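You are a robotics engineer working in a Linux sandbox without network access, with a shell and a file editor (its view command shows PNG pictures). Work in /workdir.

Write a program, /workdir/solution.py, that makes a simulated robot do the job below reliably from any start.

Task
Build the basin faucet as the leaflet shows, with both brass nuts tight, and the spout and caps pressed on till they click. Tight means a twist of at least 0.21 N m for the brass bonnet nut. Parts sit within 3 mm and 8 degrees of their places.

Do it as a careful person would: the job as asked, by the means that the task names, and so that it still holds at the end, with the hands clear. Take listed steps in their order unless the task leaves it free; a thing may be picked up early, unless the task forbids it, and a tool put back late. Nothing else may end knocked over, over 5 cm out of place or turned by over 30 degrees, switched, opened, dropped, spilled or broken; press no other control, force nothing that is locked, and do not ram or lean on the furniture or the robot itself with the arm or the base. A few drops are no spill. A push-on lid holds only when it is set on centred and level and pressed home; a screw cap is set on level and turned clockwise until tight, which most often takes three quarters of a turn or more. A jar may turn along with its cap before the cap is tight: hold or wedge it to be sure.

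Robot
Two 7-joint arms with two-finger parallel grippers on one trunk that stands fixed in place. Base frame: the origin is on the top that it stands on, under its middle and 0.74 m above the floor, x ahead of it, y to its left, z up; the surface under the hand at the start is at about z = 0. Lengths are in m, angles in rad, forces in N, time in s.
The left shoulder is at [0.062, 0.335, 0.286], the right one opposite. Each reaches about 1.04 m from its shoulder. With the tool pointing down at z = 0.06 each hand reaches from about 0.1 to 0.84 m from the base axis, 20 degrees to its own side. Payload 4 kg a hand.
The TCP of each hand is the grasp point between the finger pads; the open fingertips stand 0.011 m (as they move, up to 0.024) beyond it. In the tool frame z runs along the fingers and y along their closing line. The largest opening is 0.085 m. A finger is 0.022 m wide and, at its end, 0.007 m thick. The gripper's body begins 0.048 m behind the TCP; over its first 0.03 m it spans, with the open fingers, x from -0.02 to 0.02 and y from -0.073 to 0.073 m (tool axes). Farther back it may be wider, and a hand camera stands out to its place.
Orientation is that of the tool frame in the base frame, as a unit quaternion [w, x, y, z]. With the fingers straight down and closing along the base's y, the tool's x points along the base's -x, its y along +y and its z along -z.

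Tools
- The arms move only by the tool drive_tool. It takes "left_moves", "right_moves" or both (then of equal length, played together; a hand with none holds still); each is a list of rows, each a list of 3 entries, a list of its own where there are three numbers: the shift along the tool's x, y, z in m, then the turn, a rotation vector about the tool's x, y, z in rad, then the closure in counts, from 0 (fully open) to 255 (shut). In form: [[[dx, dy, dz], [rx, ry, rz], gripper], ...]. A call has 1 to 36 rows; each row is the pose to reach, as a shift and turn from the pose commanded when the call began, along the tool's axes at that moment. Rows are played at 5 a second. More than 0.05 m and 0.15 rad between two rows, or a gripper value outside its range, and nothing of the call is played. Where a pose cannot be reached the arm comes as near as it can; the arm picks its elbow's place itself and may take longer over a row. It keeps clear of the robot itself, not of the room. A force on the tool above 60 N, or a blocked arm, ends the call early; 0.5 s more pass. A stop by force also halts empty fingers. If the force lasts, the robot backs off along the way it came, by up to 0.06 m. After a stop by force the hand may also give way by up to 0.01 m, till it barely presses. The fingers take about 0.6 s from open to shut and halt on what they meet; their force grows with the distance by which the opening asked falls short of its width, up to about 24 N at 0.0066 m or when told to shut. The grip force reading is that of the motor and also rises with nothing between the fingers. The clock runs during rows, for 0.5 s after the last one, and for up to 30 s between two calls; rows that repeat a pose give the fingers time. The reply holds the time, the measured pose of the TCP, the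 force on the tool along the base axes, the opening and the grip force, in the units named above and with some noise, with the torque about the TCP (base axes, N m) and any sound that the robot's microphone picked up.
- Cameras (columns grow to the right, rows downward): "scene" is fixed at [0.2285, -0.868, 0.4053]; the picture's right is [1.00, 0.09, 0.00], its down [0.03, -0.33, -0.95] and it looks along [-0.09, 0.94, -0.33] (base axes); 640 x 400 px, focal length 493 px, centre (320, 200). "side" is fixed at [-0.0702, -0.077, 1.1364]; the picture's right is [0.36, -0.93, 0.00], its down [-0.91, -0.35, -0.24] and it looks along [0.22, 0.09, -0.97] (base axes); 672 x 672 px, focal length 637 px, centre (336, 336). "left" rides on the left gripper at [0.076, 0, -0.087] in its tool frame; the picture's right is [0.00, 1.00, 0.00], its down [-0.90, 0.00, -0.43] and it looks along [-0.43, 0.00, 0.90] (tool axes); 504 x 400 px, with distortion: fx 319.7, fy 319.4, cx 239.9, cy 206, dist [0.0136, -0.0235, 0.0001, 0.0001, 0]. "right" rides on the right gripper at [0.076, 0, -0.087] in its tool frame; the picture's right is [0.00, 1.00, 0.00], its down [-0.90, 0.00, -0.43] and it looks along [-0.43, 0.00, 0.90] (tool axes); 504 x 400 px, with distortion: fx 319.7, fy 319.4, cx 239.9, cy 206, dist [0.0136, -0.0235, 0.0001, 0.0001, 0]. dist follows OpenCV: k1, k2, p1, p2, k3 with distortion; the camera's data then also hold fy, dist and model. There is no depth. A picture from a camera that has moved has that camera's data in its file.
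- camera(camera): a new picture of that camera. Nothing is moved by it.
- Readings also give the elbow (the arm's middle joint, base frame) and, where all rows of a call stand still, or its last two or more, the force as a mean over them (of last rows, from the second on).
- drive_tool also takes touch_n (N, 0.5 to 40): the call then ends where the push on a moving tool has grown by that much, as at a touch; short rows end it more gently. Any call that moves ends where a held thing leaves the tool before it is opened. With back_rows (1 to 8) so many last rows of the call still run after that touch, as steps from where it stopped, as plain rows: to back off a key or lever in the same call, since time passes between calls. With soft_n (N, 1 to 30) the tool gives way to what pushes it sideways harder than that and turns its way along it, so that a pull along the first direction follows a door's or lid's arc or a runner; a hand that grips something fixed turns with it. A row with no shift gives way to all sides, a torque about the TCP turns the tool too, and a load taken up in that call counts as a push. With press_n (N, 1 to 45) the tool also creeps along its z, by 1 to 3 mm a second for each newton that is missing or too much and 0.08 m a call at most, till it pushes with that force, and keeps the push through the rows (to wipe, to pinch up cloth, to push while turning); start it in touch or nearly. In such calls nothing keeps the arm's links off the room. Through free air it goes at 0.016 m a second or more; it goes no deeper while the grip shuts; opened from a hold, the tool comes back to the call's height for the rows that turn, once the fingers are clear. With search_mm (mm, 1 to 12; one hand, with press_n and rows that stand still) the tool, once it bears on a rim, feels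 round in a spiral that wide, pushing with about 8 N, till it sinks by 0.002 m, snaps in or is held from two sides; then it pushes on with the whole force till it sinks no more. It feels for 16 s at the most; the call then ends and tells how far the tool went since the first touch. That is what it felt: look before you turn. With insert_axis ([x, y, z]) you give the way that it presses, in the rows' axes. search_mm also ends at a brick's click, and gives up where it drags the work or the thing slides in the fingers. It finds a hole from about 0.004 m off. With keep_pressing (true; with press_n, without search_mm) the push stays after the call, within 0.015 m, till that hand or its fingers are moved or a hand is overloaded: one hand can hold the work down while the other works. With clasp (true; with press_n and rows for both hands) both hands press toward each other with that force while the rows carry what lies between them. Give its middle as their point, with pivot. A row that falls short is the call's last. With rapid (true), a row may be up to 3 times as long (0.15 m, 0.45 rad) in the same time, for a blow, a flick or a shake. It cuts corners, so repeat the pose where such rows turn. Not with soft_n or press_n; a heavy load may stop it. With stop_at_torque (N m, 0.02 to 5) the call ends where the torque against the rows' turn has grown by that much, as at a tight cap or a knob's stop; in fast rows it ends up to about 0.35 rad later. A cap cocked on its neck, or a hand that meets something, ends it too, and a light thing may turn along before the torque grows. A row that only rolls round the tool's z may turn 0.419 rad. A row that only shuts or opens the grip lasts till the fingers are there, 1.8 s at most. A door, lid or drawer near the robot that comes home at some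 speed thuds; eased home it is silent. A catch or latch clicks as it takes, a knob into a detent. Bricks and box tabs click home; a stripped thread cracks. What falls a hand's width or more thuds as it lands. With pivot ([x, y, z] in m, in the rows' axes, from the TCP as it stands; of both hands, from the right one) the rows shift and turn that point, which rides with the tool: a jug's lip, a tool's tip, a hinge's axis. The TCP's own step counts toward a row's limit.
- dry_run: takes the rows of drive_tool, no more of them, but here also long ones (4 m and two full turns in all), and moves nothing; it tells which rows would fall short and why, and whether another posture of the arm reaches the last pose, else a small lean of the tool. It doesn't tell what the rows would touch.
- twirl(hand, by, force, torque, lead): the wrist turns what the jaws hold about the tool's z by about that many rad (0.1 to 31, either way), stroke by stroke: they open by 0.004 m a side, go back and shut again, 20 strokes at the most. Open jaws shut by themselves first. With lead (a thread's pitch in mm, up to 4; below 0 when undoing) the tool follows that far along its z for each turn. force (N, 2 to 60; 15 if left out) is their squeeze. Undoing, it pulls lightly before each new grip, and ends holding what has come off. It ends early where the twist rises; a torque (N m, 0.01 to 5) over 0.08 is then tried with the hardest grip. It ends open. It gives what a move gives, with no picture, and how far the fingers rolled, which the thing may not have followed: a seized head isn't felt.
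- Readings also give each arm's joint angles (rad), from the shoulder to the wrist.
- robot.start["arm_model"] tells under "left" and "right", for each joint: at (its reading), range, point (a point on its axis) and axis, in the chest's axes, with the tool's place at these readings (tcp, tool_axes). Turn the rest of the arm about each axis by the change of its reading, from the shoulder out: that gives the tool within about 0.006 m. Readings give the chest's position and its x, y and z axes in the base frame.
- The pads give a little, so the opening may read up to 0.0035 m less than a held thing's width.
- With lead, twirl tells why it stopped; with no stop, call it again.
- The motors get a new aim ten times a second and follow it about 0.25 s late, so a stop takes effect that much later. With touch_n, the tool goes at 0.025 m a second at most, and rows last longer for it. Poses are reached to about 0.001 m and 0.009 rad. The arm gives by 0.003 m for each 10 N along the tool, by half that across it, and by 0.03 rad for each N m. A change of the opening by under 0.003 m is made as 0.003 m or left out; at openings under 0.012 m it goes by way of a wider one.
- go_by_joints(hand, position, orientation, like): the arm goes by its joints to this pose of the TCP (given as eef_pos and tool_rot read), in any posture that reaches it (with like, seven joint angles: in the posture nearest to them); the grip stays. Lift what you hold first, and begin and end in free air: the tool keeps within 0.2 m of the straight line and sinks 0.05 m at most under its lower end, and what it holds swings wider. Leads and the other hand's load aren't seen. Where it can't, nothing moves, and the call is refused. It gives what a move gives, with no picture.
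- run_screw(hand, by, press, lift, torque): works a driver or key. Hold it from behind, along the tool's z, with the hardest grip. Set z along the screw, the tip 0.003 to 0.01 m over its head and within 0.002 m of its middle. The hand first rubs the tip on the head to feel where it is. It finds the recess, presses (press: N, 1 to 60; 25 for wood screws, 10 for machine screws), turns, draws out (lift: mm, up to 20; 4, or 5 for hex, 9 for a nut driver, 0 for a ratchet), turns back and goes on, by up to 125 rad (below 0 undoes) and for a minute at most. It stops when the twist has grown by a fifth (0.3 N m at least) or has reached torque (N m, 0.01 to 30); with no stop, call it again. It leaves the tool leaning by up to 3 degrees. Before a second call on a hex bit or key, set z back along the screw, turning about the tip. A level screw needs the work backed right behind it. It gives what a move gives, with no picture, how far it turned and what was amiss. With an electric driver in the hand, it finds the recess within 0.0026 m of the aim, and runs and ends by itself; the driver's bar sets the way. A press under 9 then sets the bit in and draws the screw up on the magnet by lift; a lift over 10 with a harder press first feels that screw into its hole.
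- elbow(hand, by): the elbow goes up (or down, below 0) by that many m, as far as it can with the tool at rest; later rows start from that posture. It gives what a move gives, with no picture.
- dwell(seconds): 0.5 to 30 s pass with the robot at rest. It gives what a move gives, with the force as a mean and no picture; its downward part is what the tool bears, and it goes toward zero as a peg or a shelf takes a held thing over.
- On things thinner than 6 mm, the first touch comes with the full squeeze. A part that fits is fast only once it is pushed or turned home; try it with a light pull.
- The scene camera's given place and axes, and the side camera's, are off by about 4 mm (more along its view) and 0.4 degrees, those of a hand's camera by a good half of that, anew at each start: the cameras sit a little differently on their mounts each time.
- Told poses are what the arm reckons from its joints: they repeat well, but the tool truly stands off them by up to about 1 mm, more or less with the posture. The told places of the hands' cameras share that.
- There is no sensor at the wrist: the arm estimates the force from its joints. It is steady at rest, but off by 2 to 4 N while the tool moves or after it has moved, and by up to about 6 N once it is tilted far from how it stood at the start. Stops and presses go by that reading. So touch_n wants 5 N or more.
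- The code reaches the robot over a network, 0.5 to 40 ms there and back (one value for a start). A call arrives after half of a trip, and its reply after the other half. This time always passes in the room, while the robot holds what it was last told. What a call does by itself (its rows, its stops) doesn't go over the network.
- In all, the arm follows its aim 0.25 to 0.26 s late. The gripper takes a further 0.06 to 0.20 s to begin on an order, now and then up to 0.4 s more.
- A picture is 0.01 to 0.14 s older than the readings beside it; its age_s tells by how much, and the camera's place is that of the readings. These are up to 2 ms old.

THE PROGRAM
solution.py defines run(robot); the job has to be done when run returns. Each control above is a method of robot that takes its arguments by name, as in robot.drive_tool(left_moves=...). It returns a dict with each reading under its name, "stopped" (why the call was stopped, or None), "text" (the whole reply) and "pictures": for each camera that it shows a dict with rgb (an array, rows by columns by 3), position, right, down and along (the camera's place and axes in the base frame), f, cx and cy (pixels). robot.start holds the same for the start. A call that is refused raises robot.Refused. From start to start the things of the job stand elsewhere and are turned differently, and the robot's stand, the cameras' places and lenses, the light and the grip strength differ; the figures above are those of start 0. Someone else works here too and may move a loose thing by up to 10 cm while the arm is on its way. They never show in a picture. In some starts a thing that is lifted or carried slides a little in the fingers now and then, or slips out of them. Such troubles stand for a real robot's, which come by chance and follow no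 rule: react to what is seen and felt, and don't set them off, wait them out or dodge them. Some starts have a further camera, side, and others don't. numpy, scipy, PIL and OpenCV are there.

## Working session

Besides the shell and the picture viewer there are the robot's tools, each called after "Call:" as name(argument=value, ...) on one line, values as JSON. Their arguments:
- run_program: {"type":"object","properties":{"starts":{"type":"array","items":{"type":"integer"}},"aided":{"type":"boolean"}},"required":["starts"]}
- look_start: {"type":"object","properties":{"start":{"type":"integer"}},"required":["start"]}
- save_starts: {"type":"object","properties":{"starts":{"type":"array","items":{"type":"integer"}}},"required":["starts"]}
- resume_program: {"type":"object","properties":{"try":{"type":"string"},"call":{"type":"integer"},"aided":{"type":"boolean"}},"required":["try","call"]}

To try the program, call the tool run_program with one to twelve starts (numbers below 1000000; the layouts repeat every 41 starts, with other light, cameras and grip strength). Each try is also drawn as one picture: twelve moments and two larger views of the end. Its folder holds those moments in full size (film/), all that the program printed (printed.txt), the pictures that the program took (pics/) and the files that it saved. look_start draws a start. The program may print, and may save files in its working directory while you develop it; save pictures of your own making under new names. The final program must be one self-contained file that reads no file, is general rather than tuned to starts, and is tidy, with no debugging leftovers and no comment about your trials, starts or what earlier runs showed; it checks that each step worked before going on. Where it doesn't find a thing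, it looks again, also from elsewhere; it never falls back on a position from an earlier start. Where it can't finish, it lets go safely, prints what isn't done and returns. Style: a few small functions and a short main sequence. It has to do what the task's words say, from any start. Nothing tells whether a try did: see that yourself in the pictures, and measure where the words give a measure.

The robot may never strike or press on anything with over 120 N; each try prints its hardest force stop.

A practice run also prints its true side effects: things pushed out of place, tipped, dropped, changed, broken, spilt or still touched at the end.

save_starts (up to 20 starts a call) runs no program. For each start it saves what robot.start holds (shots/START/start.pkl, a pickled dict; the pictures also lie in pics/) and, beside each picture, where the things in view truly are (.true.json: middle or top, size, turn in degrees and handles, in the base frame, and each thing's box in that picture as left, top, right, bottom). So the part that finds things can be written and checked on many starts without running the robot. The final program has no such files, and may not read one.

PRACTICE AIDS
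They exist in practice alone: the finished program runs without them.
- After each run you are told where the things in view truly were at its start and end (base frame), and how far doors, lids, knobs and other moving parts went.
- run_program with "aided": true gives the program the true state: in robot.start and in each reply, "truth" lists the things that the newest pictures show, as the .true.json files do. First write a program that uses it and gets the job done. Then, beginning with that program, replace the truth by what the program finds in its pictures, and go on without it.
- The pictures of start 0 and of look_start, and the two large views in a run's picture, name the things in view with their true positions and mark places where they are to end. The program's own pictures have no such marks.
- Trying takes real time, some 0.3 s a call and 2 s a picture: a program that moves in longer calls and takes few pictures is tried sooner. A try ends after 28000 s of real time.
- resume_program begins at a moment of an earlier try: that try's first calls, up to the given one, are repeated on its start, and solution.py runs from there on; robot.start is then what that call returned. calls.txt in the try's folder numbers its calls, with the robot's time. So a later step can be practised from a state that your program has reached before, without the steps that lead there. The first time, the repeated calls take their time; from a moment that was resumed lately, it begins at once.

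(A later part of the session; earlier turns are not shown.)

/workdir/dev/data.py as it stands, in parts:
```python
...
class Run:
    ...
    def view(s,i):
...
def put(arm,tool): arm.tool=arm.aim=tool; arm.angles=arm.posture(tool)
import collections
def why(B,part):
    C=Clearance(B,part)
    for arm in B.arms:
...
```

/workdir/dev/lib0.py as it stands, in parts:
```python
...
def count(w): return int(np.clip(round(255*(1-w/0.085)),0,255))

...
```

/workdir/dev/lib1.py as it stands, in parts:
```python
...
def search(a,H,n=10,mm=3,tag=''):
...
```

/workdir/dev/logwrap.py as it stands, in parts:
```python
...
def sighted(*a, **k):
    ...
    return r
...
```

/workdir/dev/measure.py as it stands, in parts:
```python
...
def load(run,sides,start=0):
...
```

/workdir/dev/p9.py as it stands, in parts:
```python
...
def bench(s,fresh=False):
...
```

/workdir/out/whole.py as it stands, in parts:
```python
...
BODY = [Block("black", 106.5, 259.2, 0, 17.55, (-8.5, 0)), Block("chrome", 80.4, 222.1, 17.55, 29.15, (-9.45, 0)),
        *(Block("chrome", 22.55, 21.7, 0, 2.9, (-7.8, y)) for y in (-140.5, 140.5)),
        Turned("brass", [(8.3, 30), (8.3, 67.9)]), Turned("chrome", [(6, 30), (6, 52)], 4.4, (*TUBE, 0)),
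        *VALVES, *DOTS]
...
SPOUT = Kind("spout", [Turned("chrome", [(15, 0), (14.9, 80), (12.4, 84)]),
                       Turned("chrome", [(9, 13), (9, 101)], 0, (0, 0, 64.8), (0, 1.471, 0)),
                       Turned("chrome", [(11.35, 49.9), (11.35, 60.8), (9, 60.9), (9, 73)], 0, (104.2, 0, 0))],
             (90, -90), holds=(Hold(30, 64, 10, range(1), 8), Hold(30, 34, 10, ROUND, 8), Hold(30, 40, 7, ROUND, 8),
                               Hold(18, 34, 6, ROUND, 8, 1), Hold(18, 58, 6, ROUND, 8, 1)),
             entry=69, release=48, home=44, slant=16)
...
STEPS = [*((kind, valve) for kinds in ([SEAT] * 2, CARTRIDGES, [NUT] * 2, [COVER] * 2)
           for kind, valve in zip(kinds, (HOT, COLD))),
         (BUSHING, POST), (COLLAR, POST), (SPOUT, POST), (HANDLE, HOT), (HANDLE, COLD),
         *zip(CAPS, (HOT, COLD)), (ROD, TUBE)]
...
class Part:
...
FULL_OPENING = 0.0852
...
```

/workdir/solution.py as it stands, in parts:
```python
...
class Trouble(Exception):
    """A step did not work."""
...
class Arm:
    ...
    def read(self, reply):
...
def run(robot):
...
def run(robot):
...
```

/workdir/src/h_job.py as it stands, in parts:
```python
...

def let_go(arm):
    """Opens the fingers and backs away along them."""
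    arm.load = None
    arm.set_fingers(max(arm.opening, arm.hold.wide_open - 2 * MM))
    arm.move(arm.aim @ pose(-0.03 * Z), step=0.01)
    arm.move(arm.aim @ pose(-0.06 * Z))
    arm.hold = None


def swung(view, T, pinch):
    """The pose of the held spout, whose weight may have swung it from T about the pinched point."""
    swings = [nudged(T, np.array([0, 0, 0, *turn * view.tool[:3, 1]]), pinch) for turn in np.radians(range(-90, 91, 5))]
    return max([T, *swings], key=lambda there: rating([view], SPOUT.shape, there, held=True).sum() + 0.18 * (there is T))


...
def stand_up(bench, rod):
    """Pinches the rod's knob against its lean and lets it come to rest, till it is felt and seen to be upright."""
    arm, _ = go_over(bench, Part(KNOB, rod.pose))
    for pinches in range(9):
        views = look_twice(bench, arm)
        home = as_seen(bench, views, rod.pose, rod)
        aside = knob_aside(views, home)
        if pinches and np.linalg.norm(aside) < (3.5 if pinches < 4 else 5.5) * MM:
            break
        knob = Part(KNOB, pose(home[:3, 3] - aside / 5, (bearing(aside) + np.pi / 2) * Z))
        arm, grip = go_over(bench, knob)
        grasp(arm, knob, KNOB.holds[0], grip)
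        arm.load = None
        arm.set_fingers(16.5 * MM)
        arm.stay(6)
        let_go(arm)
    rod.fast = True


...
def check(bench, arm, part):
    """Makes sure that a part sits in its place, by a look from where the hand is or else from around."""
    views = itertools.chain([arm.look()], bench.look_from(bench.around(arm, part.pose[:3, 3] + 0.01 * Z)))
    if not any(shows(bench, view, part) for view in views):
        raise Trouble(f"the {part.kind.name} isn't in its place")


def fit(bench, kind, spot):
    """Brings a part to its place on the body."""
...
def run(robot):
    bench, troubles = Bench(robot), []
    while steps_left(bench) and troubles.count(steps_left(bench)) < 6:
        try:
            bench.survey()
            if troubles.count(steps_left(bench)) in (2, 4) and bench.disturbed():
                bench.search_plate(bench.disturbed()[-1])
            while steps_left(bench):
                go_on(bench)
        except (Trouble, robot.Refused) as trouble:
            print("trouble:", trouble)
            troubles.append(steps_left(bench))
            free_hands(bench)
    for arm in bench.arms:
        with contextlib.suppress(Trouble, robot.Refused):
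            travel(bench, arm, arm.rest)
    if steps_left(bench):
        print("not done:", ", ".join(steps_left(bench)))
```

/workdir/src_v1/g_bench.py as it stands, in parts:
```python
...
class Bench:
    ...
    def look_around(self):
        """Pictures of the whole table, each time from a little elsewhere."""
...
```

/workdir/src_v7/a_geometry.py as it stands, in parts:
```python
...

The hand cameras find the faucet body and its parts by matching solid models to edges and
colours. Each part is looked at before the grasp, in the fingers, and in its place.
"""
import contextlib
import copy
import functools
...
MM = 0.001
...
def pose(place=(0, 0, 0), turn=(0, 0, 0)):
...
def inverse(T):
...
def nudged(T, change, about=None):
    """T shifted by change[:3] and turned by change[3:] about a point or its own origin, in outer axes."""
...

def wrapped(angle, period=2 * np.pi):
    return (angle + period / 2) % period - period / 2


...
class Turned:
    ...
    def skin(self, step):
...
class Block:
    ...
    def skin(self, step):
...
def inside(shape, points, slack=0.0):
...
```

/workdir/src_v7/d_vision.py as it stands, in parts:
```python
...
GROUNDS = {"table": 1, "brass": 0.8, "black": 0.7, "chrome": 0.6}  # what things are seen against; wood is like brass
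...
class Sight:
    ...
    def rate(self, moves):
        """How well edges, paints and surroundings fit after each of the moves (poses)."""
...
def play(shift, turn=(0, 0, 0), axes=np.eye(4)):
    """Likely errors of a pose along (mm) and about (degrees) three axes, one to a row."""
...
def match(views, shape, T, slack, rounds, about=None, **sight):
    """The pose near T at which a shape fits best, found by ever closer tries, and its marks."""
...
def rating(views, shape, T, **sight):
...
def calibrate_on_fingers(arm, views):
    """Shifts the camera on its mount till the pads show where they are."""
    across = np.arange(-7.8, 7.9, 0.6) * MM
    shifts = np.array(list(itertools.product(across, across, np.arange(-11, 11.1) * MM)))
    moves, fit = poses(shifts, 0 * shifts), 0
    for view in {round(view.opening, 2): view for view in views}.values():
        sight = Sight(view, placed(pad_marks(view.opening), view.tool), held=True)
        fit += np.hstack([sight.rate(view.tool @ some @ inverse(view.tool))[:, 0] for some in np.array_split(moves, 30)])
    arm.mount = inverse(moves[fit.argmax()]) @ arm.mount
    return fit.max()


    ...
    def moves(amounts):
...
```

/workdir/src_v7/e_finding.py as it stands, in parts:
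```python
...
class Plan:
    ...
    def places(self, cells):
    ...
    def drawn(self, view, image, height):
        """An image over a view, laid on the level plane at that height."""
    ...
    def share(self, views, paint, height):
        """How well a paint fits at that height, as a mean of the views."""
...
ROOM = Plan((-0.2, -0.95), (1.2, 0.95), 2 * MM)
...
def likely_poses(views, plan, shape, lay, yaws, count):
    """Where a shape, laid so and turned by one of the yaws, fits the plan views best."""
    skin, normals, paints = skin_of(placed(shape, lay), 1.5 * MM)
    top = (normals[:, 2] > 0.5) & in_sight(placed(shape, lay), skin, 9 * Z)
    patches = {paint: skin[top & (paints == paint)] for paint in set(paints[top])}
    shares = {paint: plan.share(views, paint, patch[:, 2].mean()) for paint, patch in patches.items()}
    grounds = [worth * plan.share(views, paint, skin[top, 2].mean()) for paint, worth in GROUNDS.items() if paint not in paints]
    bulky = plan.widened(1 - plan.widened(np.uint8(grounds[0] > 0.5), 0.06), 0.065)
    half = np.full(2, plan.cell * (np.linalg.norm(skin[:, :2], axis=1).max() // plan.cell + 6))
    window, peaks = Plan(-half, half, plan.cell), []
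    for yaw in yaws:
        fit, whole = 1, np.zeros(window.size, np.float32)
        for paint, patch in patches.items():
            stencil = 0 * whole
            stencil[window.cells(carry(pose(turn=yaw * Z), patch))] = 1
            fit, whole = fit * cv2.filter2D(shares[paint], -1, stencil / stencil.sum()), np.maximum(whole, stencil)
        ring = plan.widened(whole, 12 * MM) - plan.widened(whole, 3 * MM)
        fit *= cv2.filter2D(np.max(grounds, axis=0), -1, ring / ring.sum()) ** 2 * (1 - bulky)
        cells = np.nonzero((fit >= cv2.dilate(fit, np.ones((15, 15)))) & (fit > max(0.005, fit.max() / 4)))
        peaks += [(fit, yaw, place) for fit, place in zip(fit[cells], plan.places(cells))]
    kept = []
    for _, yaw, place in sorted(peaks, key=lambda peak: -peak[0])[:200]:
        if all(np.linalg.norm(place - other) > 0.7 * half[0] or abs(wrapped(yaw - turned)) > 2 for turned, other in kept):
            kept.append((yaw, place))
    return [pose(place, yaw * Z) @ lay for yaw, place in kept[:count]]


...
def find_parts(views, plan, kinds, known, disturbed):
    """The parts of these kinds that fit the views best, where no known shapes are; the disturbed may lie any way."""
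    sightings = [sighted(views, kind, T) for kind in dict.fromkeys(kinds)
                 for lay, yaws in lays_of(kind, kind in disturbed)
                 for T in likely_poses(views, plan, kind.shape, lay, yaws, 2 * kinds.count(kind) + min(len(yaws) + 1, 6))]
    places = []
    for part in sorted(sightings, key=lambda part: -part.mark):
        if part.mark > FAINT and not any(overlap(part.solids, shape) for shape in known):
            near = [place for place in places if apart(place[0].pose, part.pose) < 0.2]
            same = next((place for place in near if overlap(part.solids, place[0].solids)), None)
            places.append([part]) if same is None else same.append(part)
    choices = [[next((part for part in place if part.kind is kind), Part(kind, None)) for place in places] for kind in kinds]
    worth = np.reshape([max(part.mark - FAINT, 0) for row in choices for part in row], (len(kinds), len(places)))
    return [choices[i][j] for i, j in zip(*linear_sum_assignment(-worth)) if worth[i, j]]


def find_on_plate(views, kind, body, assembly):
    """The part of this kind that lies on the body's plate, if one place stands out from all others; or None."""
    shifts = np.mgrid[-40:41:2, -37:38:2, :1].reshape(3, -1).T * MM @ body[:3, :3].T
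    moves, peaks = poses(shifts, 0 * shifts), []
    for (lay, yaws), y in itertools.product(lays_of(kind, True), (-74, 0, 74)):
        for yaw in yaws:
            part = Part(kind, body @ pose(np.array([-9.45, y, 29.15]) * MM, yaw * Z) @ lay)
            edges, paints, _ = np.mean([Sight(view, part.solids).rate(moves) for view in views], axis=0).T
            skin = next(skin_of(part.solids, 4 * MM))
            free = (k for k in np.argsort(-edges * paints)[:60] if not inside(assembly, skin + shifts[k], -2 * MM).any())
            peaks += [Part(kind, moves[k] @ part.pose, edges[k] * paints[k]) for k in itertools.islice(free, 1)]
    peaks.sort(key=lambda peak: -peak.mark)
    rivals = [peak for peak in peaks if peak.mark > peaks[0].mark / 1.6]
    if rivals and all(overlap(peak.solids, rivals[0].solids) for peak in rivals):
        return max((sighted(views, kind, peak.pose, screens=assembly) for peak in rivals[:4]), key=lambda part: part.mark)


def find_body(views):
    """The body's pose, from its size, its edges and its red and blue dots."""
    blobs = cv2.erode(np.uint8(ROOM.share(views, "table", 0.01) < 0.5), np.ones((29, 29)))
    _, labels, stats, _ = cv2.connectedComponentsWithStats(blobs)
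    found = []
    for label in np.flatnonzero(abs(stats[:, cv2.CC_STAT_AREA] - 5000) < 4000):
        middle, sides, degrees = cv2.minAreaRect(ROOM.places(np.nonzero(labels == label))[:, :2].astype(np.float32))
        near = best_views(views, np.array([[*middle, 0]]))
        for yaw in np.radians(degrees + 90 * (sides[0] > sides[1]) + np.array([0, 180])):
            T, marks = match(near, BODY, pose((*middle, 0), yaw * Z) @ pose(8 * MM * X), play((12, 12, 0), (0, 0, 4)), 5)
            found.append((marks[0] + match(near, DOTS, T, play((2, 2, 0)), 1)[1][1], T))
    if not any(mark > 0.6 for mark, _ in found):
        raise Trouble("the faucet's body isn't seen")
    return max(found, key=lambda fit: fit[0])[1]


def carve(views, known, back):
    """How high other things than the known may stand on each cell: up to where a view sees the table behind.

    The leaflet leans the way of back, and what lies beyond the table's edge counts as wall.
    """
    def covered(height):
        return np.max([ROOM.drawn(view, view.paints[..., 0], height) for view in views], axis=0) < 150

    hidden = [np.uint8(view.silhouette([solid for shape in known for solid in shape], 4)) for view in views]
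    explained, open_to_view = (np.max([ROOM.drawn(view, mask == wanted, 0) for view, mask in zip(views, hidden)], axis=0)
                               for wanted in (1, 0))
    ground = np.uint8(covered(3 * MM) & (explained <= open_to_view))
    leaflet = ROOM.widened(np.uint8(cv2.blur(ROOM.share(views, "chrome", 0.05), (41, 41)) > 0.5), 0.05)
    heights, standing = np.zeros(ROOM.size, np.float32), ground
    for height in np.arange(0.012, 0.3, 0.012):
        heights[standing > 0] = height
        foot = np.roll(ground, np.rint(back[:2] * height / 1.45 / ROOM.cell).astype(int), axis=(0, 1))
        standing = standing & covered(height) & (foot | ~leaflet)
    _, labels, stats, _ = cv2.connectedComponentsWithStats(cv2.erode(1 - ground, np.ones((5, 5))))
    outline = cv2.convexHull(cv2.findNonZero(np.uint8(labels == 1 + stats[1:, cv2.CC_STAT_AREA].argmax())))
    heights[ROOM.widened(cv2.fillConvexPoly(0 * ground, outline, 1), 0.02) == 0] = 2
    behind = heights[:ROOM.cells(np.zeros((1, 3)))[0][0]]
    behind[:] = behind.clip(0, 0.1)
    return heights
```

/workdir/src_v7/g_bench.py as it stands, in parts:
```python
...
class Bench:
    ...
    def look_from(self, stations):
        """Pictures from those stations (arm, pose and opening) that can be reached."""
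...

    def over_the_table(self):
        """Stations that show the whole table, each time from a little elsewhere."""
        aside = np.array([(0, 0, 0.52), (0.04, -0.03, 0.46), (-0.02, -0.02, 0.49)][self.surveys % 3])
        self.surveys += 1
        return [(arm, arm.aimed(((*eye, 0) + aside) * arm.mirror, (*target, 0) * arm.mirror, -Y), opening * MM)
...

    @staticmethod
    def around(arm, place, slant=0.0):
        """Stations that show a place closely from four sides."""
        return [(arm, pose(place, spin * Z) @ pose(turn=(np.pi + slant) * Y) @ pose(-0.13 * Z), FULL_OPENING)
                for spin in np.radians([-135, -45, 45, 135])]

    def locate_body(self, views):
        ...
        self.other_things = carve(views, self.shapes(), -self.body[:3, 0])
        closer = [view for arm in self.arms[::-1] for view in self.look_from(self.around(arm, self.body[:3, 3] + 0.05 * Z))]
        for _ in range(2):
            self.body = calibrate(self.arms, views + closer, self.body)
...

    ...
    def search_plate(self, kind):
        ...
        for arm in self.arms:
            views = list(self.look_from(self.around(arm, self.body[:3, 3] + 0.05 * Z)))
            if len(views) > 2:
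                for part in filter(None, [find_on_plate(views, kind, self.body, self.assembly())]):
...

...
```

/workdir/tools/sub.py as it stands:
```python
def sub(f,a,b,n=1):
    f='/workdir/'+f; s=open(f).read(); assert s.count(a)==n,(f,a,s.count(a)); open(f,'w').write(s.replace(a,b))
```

```bash
cd /workdir; cp -r src src_v8; python - <<'E'
import sys; sys.path.insert(0,'tools')
from sub import sub
sub('src/a_geometry.py','''The hand cameras find the faucet body and its parts by matching solid models to edges and
colours. Each part is looked at before the grasp, in the fingers, and in its place.
''','''The hand cameras find the faucet body and its parts by matching solid models to edges and
colours. The parts go on in the order of STEPS, and each is looked at before the grasp, in the
fingers, and in its place. After any trouble the hands are freed and the table is surveyed anew.
''')
sub('src/d_vision.py','''        fit += np.hstack([sight.rate(view.tool @ some @ inverse(view.tool))[:, 0] for some in np.array_split(moves, 30)])
    arm.mount = inverse(moves[fit.argmax()]) @ arm.mount
    return fit.max()
''','''        fit += np.hstack([sight.rate(some)[:, 0] for some in np.array_split(view.tool @ moves @ inverse(view.tool), 30)])
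    arm.mount = inverse(moves[fit.argmax()]) @ arm.mount
''')
sub('src/d_vision.py','''        fit += np.hstack([sight.rate(some)[:, 0] for some in np.array_split(view.tool @ moves @ inverse(view.tool), 30)])
''','''        batches = np.array_split(view.tool @ moves @ inverse(view.tool), 30)
        fit += np.hstack([sight.rate(batch)[:, 0] for batch in batches])
''')
sub('src/e_finding.py','''    grounds = [worth * plan.share(views, paint, skin[top, 2].mean()) for paint, worth in GROUNDS.items() if paint not in paints]
''','''    grounds = [worth * plan.share(views, paint, skin[top, 2].mean())
               for paint, worth in GROUNDS.items() if paint not in paints]
''')
sub('src/e_finding.py','''        if all(np.linalg.norm(place - other) > 0.7 * half[0] or abs(wrapped(yaw - turned)) > 2 for turned, other in kept):
''','''        if all(np.linalg.norm(place - at) > 0.7 * half[0] or abs(wrapped(yaw - turn)) > 2 for turn, at in kept):
''')
sub('src/e_finding.py','''    sightings = [sighted(views, kind, T) for kind in dict.fromkeys(kinds)
                 for lay, yaws in lays_of(kind, kind in disturbed)
                 for T in likely_poses(views, plan, kind.shape, lay, yaws, 2 * kinds.count(kind) + min(len(yaws) + 1, 6))]
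''','''    sightings = [sighted(views, kind, T) for kind, count in collections.Counter(kinds).items()
                 for lay, yaws in lays_of(kind, kind in disturbed)
                 for T in likely_poses(views, plan, kind.shape, lay, yaws, 2 * count + min(len(yaws) + 1, 6))]
''')
sub('src/a_geometry.py','import contextlib\n','import collections\nimport contextlib\n')
sub('src/e_finding.py','''            places.append([part]) if same is None else same.append(part)
    choices = [[next((part for part in place if part.kind is kind), Part(kind, None)) for place in places] for kind in kinds]
''','''            if same:
                same.append(part)
            else:
                places.append([part])
    choices = [[next((part for part in place if part.kind is kind), Part(kind, None)) for place in places]
               for kind in kinds]
''')
sub('src/e_finding.py','''            free = (k for k in np.argsort(-edges * paints)[:60] if not inside(assembly, skin + shifts[k], -2 * MM).any())
''','''            best = np.argsort(-edges * paints)[:60]
            free = (k for k in best if not inside(assembly, skin + shifts[k], -2 * MM).any())
''')
sub('src/e_finding.py','''        return max((sighted(views, kind, peak.pose, screens=assembly) for peak in rivals[:4]), key=lambda part: part.mark)
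''','''        sightings = [sighted(views, kind, peak.pose, screens=assembly) for peak in rivals[:4]]
        return max(sightings, key=lambda part: part.mark)
''')
sub('src/e_finding.py','''            T, marks = match(near, BODY, pose((*middle, 0), yaw * Z) @ pose(8 * MM * X), play((12, 12, 0), (0, 0, 4)), 5)
''','''            T = pose((*middle, 0), yaw * Z) @ pose(8 * MM * X)
            T, marks = match(near, BODY, T, play((12, 12, 0), (0, 0, 4)), 5)
''')
sub('src/e_finding.py','''    explained, open_to_view = (np.max([ROOM.drawn(view, mask == wanted, 0) for view, mask in zip(views, hidden)], axis=0)
                               for wanted in (1, 0))
''','''    explained = np.max([ROOM.drawn(view, mask == 1, 0) for view, mask in zip(views, hidden)], axis=0)
    open_to_view = np.max([ROOM.drawn(view, mask == 0, 0) for view, mask in zip(views, hidden)], axis=0)
''')
sub('src/g_bench.py','''        closer = [view for arm in self.arms[::-1] for view in self.look_from(self.around(arm, self.body[:3, 3] + 0.05 * Z))]
''','''        closer = [view for arm in self.arms[::-1] for view in self.look_at_body(arm)]
''')
sub('src/g_bench.py','''            views = list(self.look_from(self.around(arm, self.body[:3, 3] + 0.05 * Z)))
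''','''            views = self.look_at_body(arm)
''')
sub('src/g_bench.py','''    @staticmethod
    def around(arm, place, slant=0.0):
        """Stations that show a place closely from four sides."""
        return [(arm, pose(place, spin * Z) @ pose(turn=(np.pi + slant) * Y) @ pose(-0.13 * Z), FULL_OPENING)
                for spin in np.radians([-135, -45, 45, 135])]
''','''    def look_around(self, arm, place):
        """Close pictures of a place from four sides."""
        return self.look_from((arm, pose(place, spin * Z) @ pose(turn=np.pi * Y) @ pose(-0.13 * Z), FULL_OPENING)
                              for spin in np.radians([-135, -45, 45, 135]))

    def look_at_body(self, arm):
        return list(self.look_around(arm, self.body[:3, 3] + 0.05 * Z))
''')
sub('src/h_job.py','''bench.look_from(bench.around(arm, part.pose[:3, 3] + 0.01 * Z)))''','''bench.look_around(arm, part.pose[:3, 3] + 0.01 * Z))''')
sub('src/h_job.py','''    swings = [nudged(T, np.array([0, 0, 0, *turn * view.tool[:3, 1]]), pinch) for turn in np.radians(range(-90, 91, 5))]
    return max([T, *swings], key=lambda there: rating([view], SPOUT.shape, there, held=True).sum() + 0.18 * (there is T))
''','''    swings = [nudged(T, np.array([0, 0, 0, *turn * view.tool[:3, 1]]), pinch) for turn in np.radians(range(-90, 91, 5))]
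    return max([T, *swings], key=lambda at: rating([view], SPOUT.shape, at, held=True).sum() + 0.18 * (at is T))
''')
sub('src/h_job.py','''    for pinches in range(9):
''','''    for pinches in range(12):
''')
sub('src/h_job.py','''(3.5 if pinches < 4 else 5.5) * MM''','''(3.5 if pinches < 7 else 4.5) * MM''')
sub('src/h_job.py','''        except (Trouble, robot.Refused) as trouble:
''','''        except (Trouble, robot.Refused, ValueError, cv2.error) as trouble:
''')
E
awk 'length>120{print FILENAME": "FNR": "length}' src/*.py; grep -n "around(" src/*.py dev/logwrap.py; grep -n "calibrate_on_fingers" src/*.py
```

```text
src/g_bench.py:58:    def look_around(self, arm, place):
src/g_bench.py:64:        return list(self.look_around(arm, self.body[:3, 3] + 0.05 * Z))
src/h_job.py:322:    views = itertools.chain([arm.look()], bench.look_around(arm, part.pose[:3, 3] + 0.01 * Z))
src/d_vision.py:195:def calibrate_on_fingers(arm, views):
src/g_bench.py:69:            calibrate_on_fingers(arm, [view for view in views if view.arm is arm])
```

```bash
cd /workdir; python - <<'E'
import sys; sys.path.insert(0,'tools')
from sub import sub
sub('src/h_job.py','''4.5) * MM:
            break
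''','''4.5) * MM:
            rod.fast = True
            return
''')
sub('src/h_job.py','''        let_go(arm)
    rod.fast = True
''','''        let_go(arm)
    raise Trouble("the rod doesn't stay upright")
''')
E
tools/build.sh; cat > tools/lint.py <<'E'
import ast, builtins, symtable, sys, re, collections
src=open('solution.py').read(); tree=ast.parse(src)
top=symtable.symtable(src,'s','exec'); glob={s.get_name() for s in top.get_symbols() if s.is_assigned() or s.is_imported() or s.is_namespace()}
def walk(t):
    for s in t.get_symbols():
        if s.is_global() and s.is_referenced() and s.get_name() not in glob and not hasattr(builtins,s.get_name()): print('UNDEFINED',s.get_name(),'in',t.get_name())
    if t.get_type()=='function':
        inner=set()
        def fr(c):
            for x in c.get_children():
                inner.update(y.get_name() for y in x.get_symbols() if y.is_free()); fr(x)
        fr(t)
        for s in t.get_symbols():
            if s.is_local() and not s.is_referenced() and s.get_name() not in inner and s.get_name() not in ('_','self','.0'): print('unused local',s.get_name(),'in',t.get_name(),t.get_lineno())
    for c in t.get_children(): walk(c)
walk(top)
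words=collections.Counter(re.findall(r'[A-Za-z_]\w*',src))
for n in glob:
    if words[n]<2: print('unused global',n)
for c in ast.walk(tree):
    if isinstance(c,ast.ClassDef):
        for f in c.body:
            n=getattr(f,'name',None) or (f.target.id if isinstance(f,ast.AnnAssign) else None)
            if n and not n.startswith('__') and not re.search(r'\.'+n+r'\b',src): print('unused member',c.name,n)
attrs={a.attr for a in ast.walk(tree) if isinstance(a,ast.Attribute) and isinstance(a.ctx,ast.Store)}
loads={a.attr for a in ast.walk(tree) if isinstance(a,ast.Attribute) and isinstance(a.ctx,ast.Load)}
print('stored only',attrs-loads)
# default parameters never given
calls=collections.defaultdict(list)
for c in ast.walk(tree):
    if isinstance(c,ast.Call): calls[getattr(c.func,'id',None) or getattr(c.func,'attr',None)].append(c)
for f in ast.walk(tree):
    if isinstance(f,ast.FunctionDef) and f.args.defaults and f.name!='__init__':
        names=[a.arg for a in f.args.args if a.arg!='self']
        for k,n in enumerate(names):
            if k>=len(names)-len(f.args.defaults) and not any(len(c.args)>k or any(w.arg in (n,None) for w in c.keywords) for c in calls[f.name]): print('default never given',f.name,n)
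print('longest functions',sorted(((f.end_lineno-f.lineno+1,f.name) for f in ast.walk(tree) if isinstance(f,ast.FunctionDef)),reverse=True)[:8])
E
python tools/lint.py; grep -n "open(\|pickle\|truth\|print(" solution.py
```

```text
1732 solution.py
unused local eye in edges 162
unused local step in edges 162
unused local step in skin 165
unused local points in inside 179
unused local slack in inside 179
unused local eye in edges_of 188
unused local step in edges_of 188
unused local step in skin_of 205
unused local w in fingers 358
unused local tip in fingers 358
unused local w in pad_marks 367
unused local tip in pad_marks 367
unused local shape in refine 698
unused local sight in refine 698
unused local shape in match 705
unused local sight in match 705
unused local sight in calibrate_on_fingers 722
unused local mounts in moves 745
unused local found in moves 745
unused local views in likely_poses 790
unused local views in find_parts 868
unused local plan in find_parts 868
unused local disturbed in find_parts 868
unused local moves in find_on_plate 888
unused local known in carve 924
unused local height in covered 929
unused local arm in fitting 1021
unused local T in fitting 1021
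unused local lift in fitting 1021
unused local goal in way_by_both_hands 1148
unused local puts in way_by_both_hands 1148
unused local robot in __init__ 1231
unused local without in shapes 1245
unused local fitted in disturbed 1248
unused local aside in over_the_table 1269
unused local pinch in swung 1392
unused local z in genexpr 1658
unused global run
stored only set()
default never given wrapped period
longest functions [(26, 'likely_poses'), (24, 'carve'), (24, '__init__'), (23, 'travel'), (23, '__init__'), (20, 'grips_of'), (20, 'fit'), (20, 'feel_load')]
244:    def wide_open(self):
1725:            print("trouble:", trouble)
1732:        print("not done:", ", ".join(steps_left(bench)))
```

```bash
cd /workdir; python - <<'E'
import sys; sys.path.insert(0,'tools')
from sub import sub
sub('src/a_geometry.py','''def wrapped(angle, period=2 * np.pi):
    return (angle + period / 2) % period - period / 2
''','''def wrapped(angle):
    return (angle + np.pi) % (2 * np.pi) - np.pi
''')
E
tools/build.sh; python -c "import solution; print(len(solution.STEPS))"; cd dev; ls; sed -n 1,40p p3.py
```

```text
1732 solution.py
16
ba.py
ba2.py
d1.py
data.py
e1.py
e2.py
e3.py
e4.py
e5.py
e6.py
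e7.py
e8.py
exp1.py
exp2.py
exp3.py
fitdim.py
lib0.py
lib1.py
logwrap.py
m1.py
m2.py
m3.py
m4.py
m5.py
mc.py
mc2.py
measure.py
o1.py
o2.py
o3.py
o4.py
o5.py
p1.py
p10.py
p11.py
p2.py
p3.py
p4.py
p5.py
p6.py
p7.py
p8.py
p9.py
q1.py
q2.py
q3.py
q4.py
q5.py
q6.py
q7.py
r1.py
r2.py
r3.py
r4.py
r5.py
s1.py
s10.py
s11.py
s12.py
s13.py
s2.py
s3.py
s4.py
s5.py
s6.py
s7.py
s8.py
s9.py
stub.py
t1.py
u1.py
u2.py
u3.py
u4.py
u5.py
u6.py
u7.py
u8.py
u9.py
v1.py
v10.py
v11.py
v2.py
v3.py
v4.py
v5.py
v6.py
v7.py
v8.py
v9.py
w1.py
w2.py
w3.py
w4.py
x1.py
x2.py
x3.py
x4.py
x5.py
x6.py
x7.py
x8.py
y1.py
y2.py
y3.py
y4.py
y5.py
y6.py
y7.py
z1.py
z10.py
z2.py
z3.py
z4.py
z5.py
z6.py
z7.py
z8.py
z9.py
from data import *
for s in sys.argv[1:]:
    R=Run(f'027_start{s}')
    idx=[i for i,x in enumerate(R.V) if not x['stack']][:8]
    vs=[R.view(i) for i in idx if R.V[i]['side']==R.V[idx[0]]['side']][:4]
    ts=[t for t in R.V[idx[0]]['truth'] if .025<t['foot_top_z'][0]<.032 and t['name'] in NAMES]
    for t in ts:
        kind=KINDS[NAMES[t['name']]]
        asm=placed(BODY,R.body)+[x for o in ts if o is not t for x in placed(KINDS[NAMES[o['name']]].shape,tpose(o))]
        p=find_on_plate(vs,kind,R.body,asm)
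        if p is None: print(s,kind.name,None,flush=True); continue
        e=lambda p:(middle_of(p.solids)-t['centre']).round(4)*1e3
        print(s,kind.name,'%.2f'%p.mark,e(p),'tilt %.0f'%tilt_of(p.pose),'| review',*[(e(q),round(q.mark,2)) for q in [sighted(vs[k:k+2],kind,p.pose,True,screens=asm) for k in (0,2)]],flush=True)
```

```bash
cd /workdir/dev; cat data.py; cat stub.py | head -30; ls ../runs/029_start201 ../runs/029_start201/pics | head -30
```

```text
import sys,pickle,glob,types,time,os
sys.path[:0]=['/workdir/tools']
_src=''.join(open(f).read() for f in sorted(glob.glob('/workdir/src/*.py')))
open('/workdir/out/whole.py','w').write(_src); sys.path.insert(0,'/workdir/out')
from whole import *
import whole
from truth import truth
np.set_printoptions(precision=3,suppress=True,linewidth=220)
KINDS={k.name:k for k,_ in STEPS}
NAMES={'rubber seat':'seat','red valve cartridge':'red cartridge','blue valve cartridge':'blue cartridge','brass bonnet nut':'nut','chrome valve cover':'cover','nylon bushing':'bushing','chrome spout collar':'collar','chrome spout':'spout','cross handle':'handle','red index cap':'red cap','blue index cap':'blue cap','drain lift rod':'rod'}
STARTS=(44,47,48,49,54,55,57,60,65,68,72,76)
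def fixed_tool(pic,side,told):
    M=told.copy(); M[:3,3]=(.0757,0,-.0871)
    return shifted(camera_pose(pic)@inverse(M),-np.array({'left':(-1,-.05,1.7),'right':(-.45,-.35,.05)}[side])*MM)
class Bot:
    def __init__(s,start): s.start=start
def survey_data(s,run='016'):
    D=pickle.load(open(f'/workdir/runs/{run}_start{s}/shots.pkl','rb')); st=dict(D['start']); st['pictures']={}
    for x in D['shots']:
        T=pose(st[x['side']+'_eef_pos'],Rotation.from_quat(np.roll(st[x['side']+'_tool_rot'],-1)).as_rotvec())@x['mount']
        st['pictures'][x['side']]=dict(position=T[:3,3],right=T[:3,0],down=T[:3,1],along=T[:3,2])
    arms={k:Arm(Bot(st),k) for k in('left','right')}; views=[]
    for x in D['shots']:
        a=arms[x['side']]; a.opening=x['opening']; views.append(View(x['pic'],fixed_tool(x['pic'],x['side'],x['mount']),a))
    return arms,views
def true_parts(s):
    return [(NAMES[t['name']],pose([*t['centre'][:2],t['foot_top_z'][0]],(0,0,np.radians(t['yaw']))),t) for t in truth(s%41)]
def crop(v,P,half,k,marks=()):
    c=v.pixels(P); M=np.array([[k,0,half*k-c[0]*k],[0,k,half*k-c[1]*k]]); im=cv2.warpAffine(v.rgb[:,:,::-1],M,(int(2*half*k),)*2,flags=cv2.INTER_CUBIC)
    for sh,T in marks:
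        eye=(inverse(T)@v.camera)[:3,3]; P,_=edges_of(sh,eye,0.0015); P=P[in_sight(sh,P,eye)]
        for u in (v.pixels(carry(T,P))@M[:,:2].T+M[:,2]+.5).astype(int):
            if 0<=u[0]<im.shape[1] and 0<=u[1]<im.shape[0]: im[u[1]:u[1]+2,u[0]:u[0]+2]=(255,0,255)
    return im
def sheet(ims,n,name='a'):
    ims=list(ims)+[0*ims[0]]*(-len(ims)%n); cv2.imwrite(f'/workdir/out/{name}.png',np.vstack([np.hstack(ims[k:k+n]) for k in range(0,len(ims),n)]))
def calibrated(s):
    arms,views=survey_data(s); m,body=pickle.load(open(f'/workdir/out/cal{s}.pkl','rb'))
    for k in arms: arms[k].mount=m[k]
    return arms,[v for v in views if v.opening>0.08],body
from PIL import Image
def unp(p): return None if p is None else Part({**KINDS,'rack':RACK,'stand':STAND}[p[0]],p[2],p[3])
class Run:
    def __init__(s,name):
        s.dir=glob.glob(f'/workdir/runs/{name}')[0]; s.D=pickle.load(open(s.dir+'/views.pkl','rb')); s.V=s.D['views']; st=dict(s.D['start']); st['pictures']={}
        for side,m in s.D['told'].items():
            T=pose(st[side+'_eef_pos'],Rotation.from_quat(np.roll(st[side+'_tool_rot'],-1)).as_rotvec())@m
            st['pictures'][side]=dict(position=T[:3,3],right=T[:3,0],down=T[:3,1],along=T[:3,2])
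        s.arms={k:Arm(Bot(st),k) for k in('left','right')}; s.sv=s.D['surveys']
        for k,a in s.arms.items(): a.told_mount=a.mount
        if int(name[:3])<=21:
            for x in s.V: x['tool']=fixed_tool(x['pic'],x['side'],s.D['told'][x['side']])
        if s.sv:
            s.body=s.sv[0]['body']
            for k,a in s.arms.items(): a.mount=s.sv[0]['mounts'][k]
        s.fitted=[unp(p) for p in s.D['fitted']]
        s.files=sorted(glob.glob(s.dir+'/pics/*.png'),key=lambda f:int(os.path.basename(f).split('_')[0])); s.files=[f for f in s.files if not os.path.basename(f).startswith('000_')]
    def view(s,i):
        x=s.V[i]; a=s.arms[x['side']]; a.opening=x['opening']; a.table_tint=x['tint']
        v=View(dict(x['pic'],rgb=np.array(Image.open(s.files[i]).convert('RGB'))),x['tool'],a); v.x=x; return v
    def truth(s,i,name): return [t for t in s.V[i]['truth'] or [] if NAMES.get(t['name'])==name]
def ba_run(name):
    R=Run(name); M=pickle.load(open('/workdir/out/ba.pkl','rb'))[1]
    for k,a in R.arms.items(): a.mount=M.get((name,k),a.mount)
    return R
def tpose(t): return pose([*t['centre'][:2],t['foot_top_z'][0]],(0,0,np.radians(t['yaw'])))
def bench_of(R,k,nfit,angles=None):
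    B=Bench.__new__(Bench); B.arms=list(R.arms.values()); sv=R.sv[k]; B.body=sv['body']; B.loose=[unp(p) for p in sv['loose']]; B.fitted=R.fitted[:nfit]; B.other_things=sv['other'].astype(np.float32); B.surveys=1; B.failed=[]; B.grasped=[]
    return B
def put(arm,tool): arm.tool=arm.aim=tool; arm.angles=arm.posture(tool)
import collections
def why(B,part):
    C=Clearance(B,part)
    for arm in B.arms:
      for hold in part.kind.holds:
        for lean in sorted(slants(48)):
            c=collections.Counter()
            for g in grips_of(part.kind,hold,part.pose,lean,OVER_TABLE):
                tool=part.pose@g
                if C.under(C.near,carry(tool,finger_points(hold.wide_open)),-MM): c['fingers']+=1; continue
                r='ok'
                for n,t in zip('gsu',(tool,tool@STAND_OFF,shifted(tool,LIFT*Z))):
                    a=arm.posture(t)
                    if a is None: r='ik'+n; break
                    tl,j=arm.chain(a); P=carry(tl,HAND_POINTS); links=(np.linspace(j[3],j[5],9)[:,None]+LINK_RING).reshape(-1,3)
                    if C.under(C.far,P,8*MM): r='hand'+n; break
                    if C.under(C.far,links,8*MM): r='link'+n; break
                    if inside(C.columns,P).any(): r='col'+n; break
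                c[r]+=1
            print(arm.side[0],hold.width,lean,dict(c))
def hmap(B,name='a',marks=()):
    h=Clearance(B).near; im=cv2.applyColorMap(np.uint8(np.clip(h/0.3,0,1)**.5*255),cv2.COLORMAP_TURBO)
    for m in marks: cv2.circle(im,tuple(int(x[0]) for x in ROOM.cells(m[None])[::-1]),14,(255,255,255),1)
    cv2.imwrite(f'/workdir/out/{name}.png',im[::-1,::-1])
def saved_bench(name,upto=None):
    R=Run(name); B=bench_of(R,0,0); D=pickle.load(open(f'/workdir/out/sv_{name}.pkl','rb')); B.loose=[unp(p) for p in D['loose']]; B.other_things=D['other']; B.fitted=[]
    for a in B.arms: put(a,a.rest)
    for kind,spot in STEPS[:upto or 0]:
        B.loose.remove(B.loose_parts(kind)[0]); B.fitted.append(Part(kind,B.body@pose(np.array([*spot,kind.home])*MM)))
    kind,spot=STEPS[upto or 0]
    return R,B,B.loose_parts(kind)[0],B.body@pose(np.array([*spot,kind.release])*MM)
def why_fit(B,part,T,slant,lift=LIFT):
    C=Clearance(B,part); kind=part.kind
    for arm in B.arms:
        c=collections.Counter()
        for g in fitting_grips(kind,slant):
            tool=T@g
            if abs(tool[2,1])>=.14 or tool[2,2]>=0: c['unlevel']+=1; continue
            c[reason(C,arm,tool,kind.holds[0].wide_open,lift)]+=1
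        print(arm.side[0],slant,dict(c))
def reason(C,arm,tool,o,lift=LIFT):
    if C.under(C.near,carry(tool,finger_points(o)),-MM): return 'fingers'
    for n,t in zip('gsu',(tool,tool@STAND_OFF,shifted(tool,lift*Z))):
        a=arm.posture(t)
        if a is None: return 'ik'+n
        tl,j=arm.chain(a); P=carry(tl,HAND_POINTS); links=(np.linspace(j[3],j[5],9)[:,None]+LINK_RING).reshape(-1,3)
        if C.under(C.far,P,8*MM): return 'hand'+n
        if C.under(C.far,links,8*MM): return 'link'+n
        if inside(C.columns,P).any(): return 'col'+n
    return 'ok'

FULL_OPENING=0.0852
def camera_pose(p): return pose_of_axes(p["position"],p["right"],p["down"],p["along"])
import pickle
SH=[]
def View(picture,tool,arm):
    SH.append(dict(pic=dict(picture),tool=tool,opening=arm.opening,side=arm.side,mount=arm.told_mount))
../runs/029_start201:
calls.txt
film
film.png
log.txt
pics
printed.txt
solution.py
views.pkl

../runs/029_start201/pics:
000_left.json
000_left.png
000_right.json
000_right.png
000_scene.json
000_scene.png
000_side.json
000_side.png
008_left.json
008_left.png
012_left.json
012_left.png
015_left.json
015_left.png
019_left.json
019_left.png
025_left.json
025_left.png
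031_left.json
```

```bash
cd /workdir; cat > tools/replay.py <<'E'
"""replay.py RUNDIR: plays the recorded replies to solution.py and tells where its calls first differ"""
import sys,pickle,glob,os,json,numpy as np
from PIL import Image
sys.path.insert(0,'/workdir'); import solution
d=sys.argv[1]; D=pickle.load(open(d+'/views.pkl','rb'))
files=sorted((f for f in glob.glob(d+'/pics/*.png') if not os.path.basename(f).startswith('000_')),key=lambda f:int(os.path.basename(f).split('_')[0]))
class Refused(Exception): pass
def flat(x):
    if isinstance(x,dict): return [y for k in sorted(x) for y in flat(x[k])]
    if isinstance(x,(list,tuple,np.ndarray)): return [y for v in x for y in flat(v)]
    return [] if isinstance(x,str) else [float(x)]
class R:
    Refused=Refused
    def __init__(s):
        s.start=dict(D['start']); s.start['pictures']={}; s.i=0; s.p=0
        for side,m in D['told'].items():
            T=solution.pose(s.start[side+'_eef_pos'],solution.Rotation.from_quat(np.roll(s.start[side+'_tool_rot'],-1)).as_rotvec())@m
            s.start['pictures'][side]=dict(position=T[:3,3],right=T[:3,0],down=T[:3,1],along=T[:3,2])
    def __getattr__(s,name):
        def call(**k):
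            n,k0,r=D['calls'][s.i]; s.i+=1
            a,b=flat(k),flat(k0)
            if n!=name or len(a)!=len(b) or (a and np.abs(np.subtract(a,b)).max()>2e-4):
                print('DIFFERS at',s.i,'of',len(D['calls']),name,n,len(a),len(b),len(a)==len(b) and np.abs(np.subtract(a,b)).max()); sys.exit()
            if isinstance(r,str): raise Refused(r)
            if name=='camera':
                r=dict(r,pictures={c:dict(p,rgb=np.array(Image.open(files[s.p]).convert('RGB'))) for c,p in r['pictures'].items()}); s.p+=1
            return r
        return call
r=R(); solution.run(r); print('same to the end',r.i,len(D['calls']))
E
(timeout 560 python tools/replay.py runs/029_start205 & timeout 560 python tools/replay.py runs/029_start192; wait) 2>&1 | tail -20
```

```text
DIFFERS at 107 of 1130 drive_tool drive_tool 35 28 False
DIFFERS at 105 of 1002 drive_tool drive_tool 57 50 False
```

```bash
cd /workdir; python - <<'E'
s=open('tools/replay.py').read()
s=s.replace("a,b=flat(k),flat(k0)","a,b=(flat({x:y[-1] if x.endswith('_moves') else y for x,y in q.items()}) for q in (k,k0))")
open('tools/replay.py','w').write(s)
E
(timeout 570 python tools/replay.py runs/029_start205 & timeout 570 python tools/replay.py runs/029_start192; wait) 2>&1 | tail -20
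```

```text
trouble: the fingers don't hold the nut
same to the end 1002 1002
trouble: the fingers don't hold the bushing
trouble: the fingers don't hold the rod
same to the end 1130 1130
```

```bash
cd /workdir
grep -c "DEV ONLY" solution.py; md5sum solution.py
```

```text
0
b3a4aed1b2b9371e1dfc605fe0dab97f  solution.py
```

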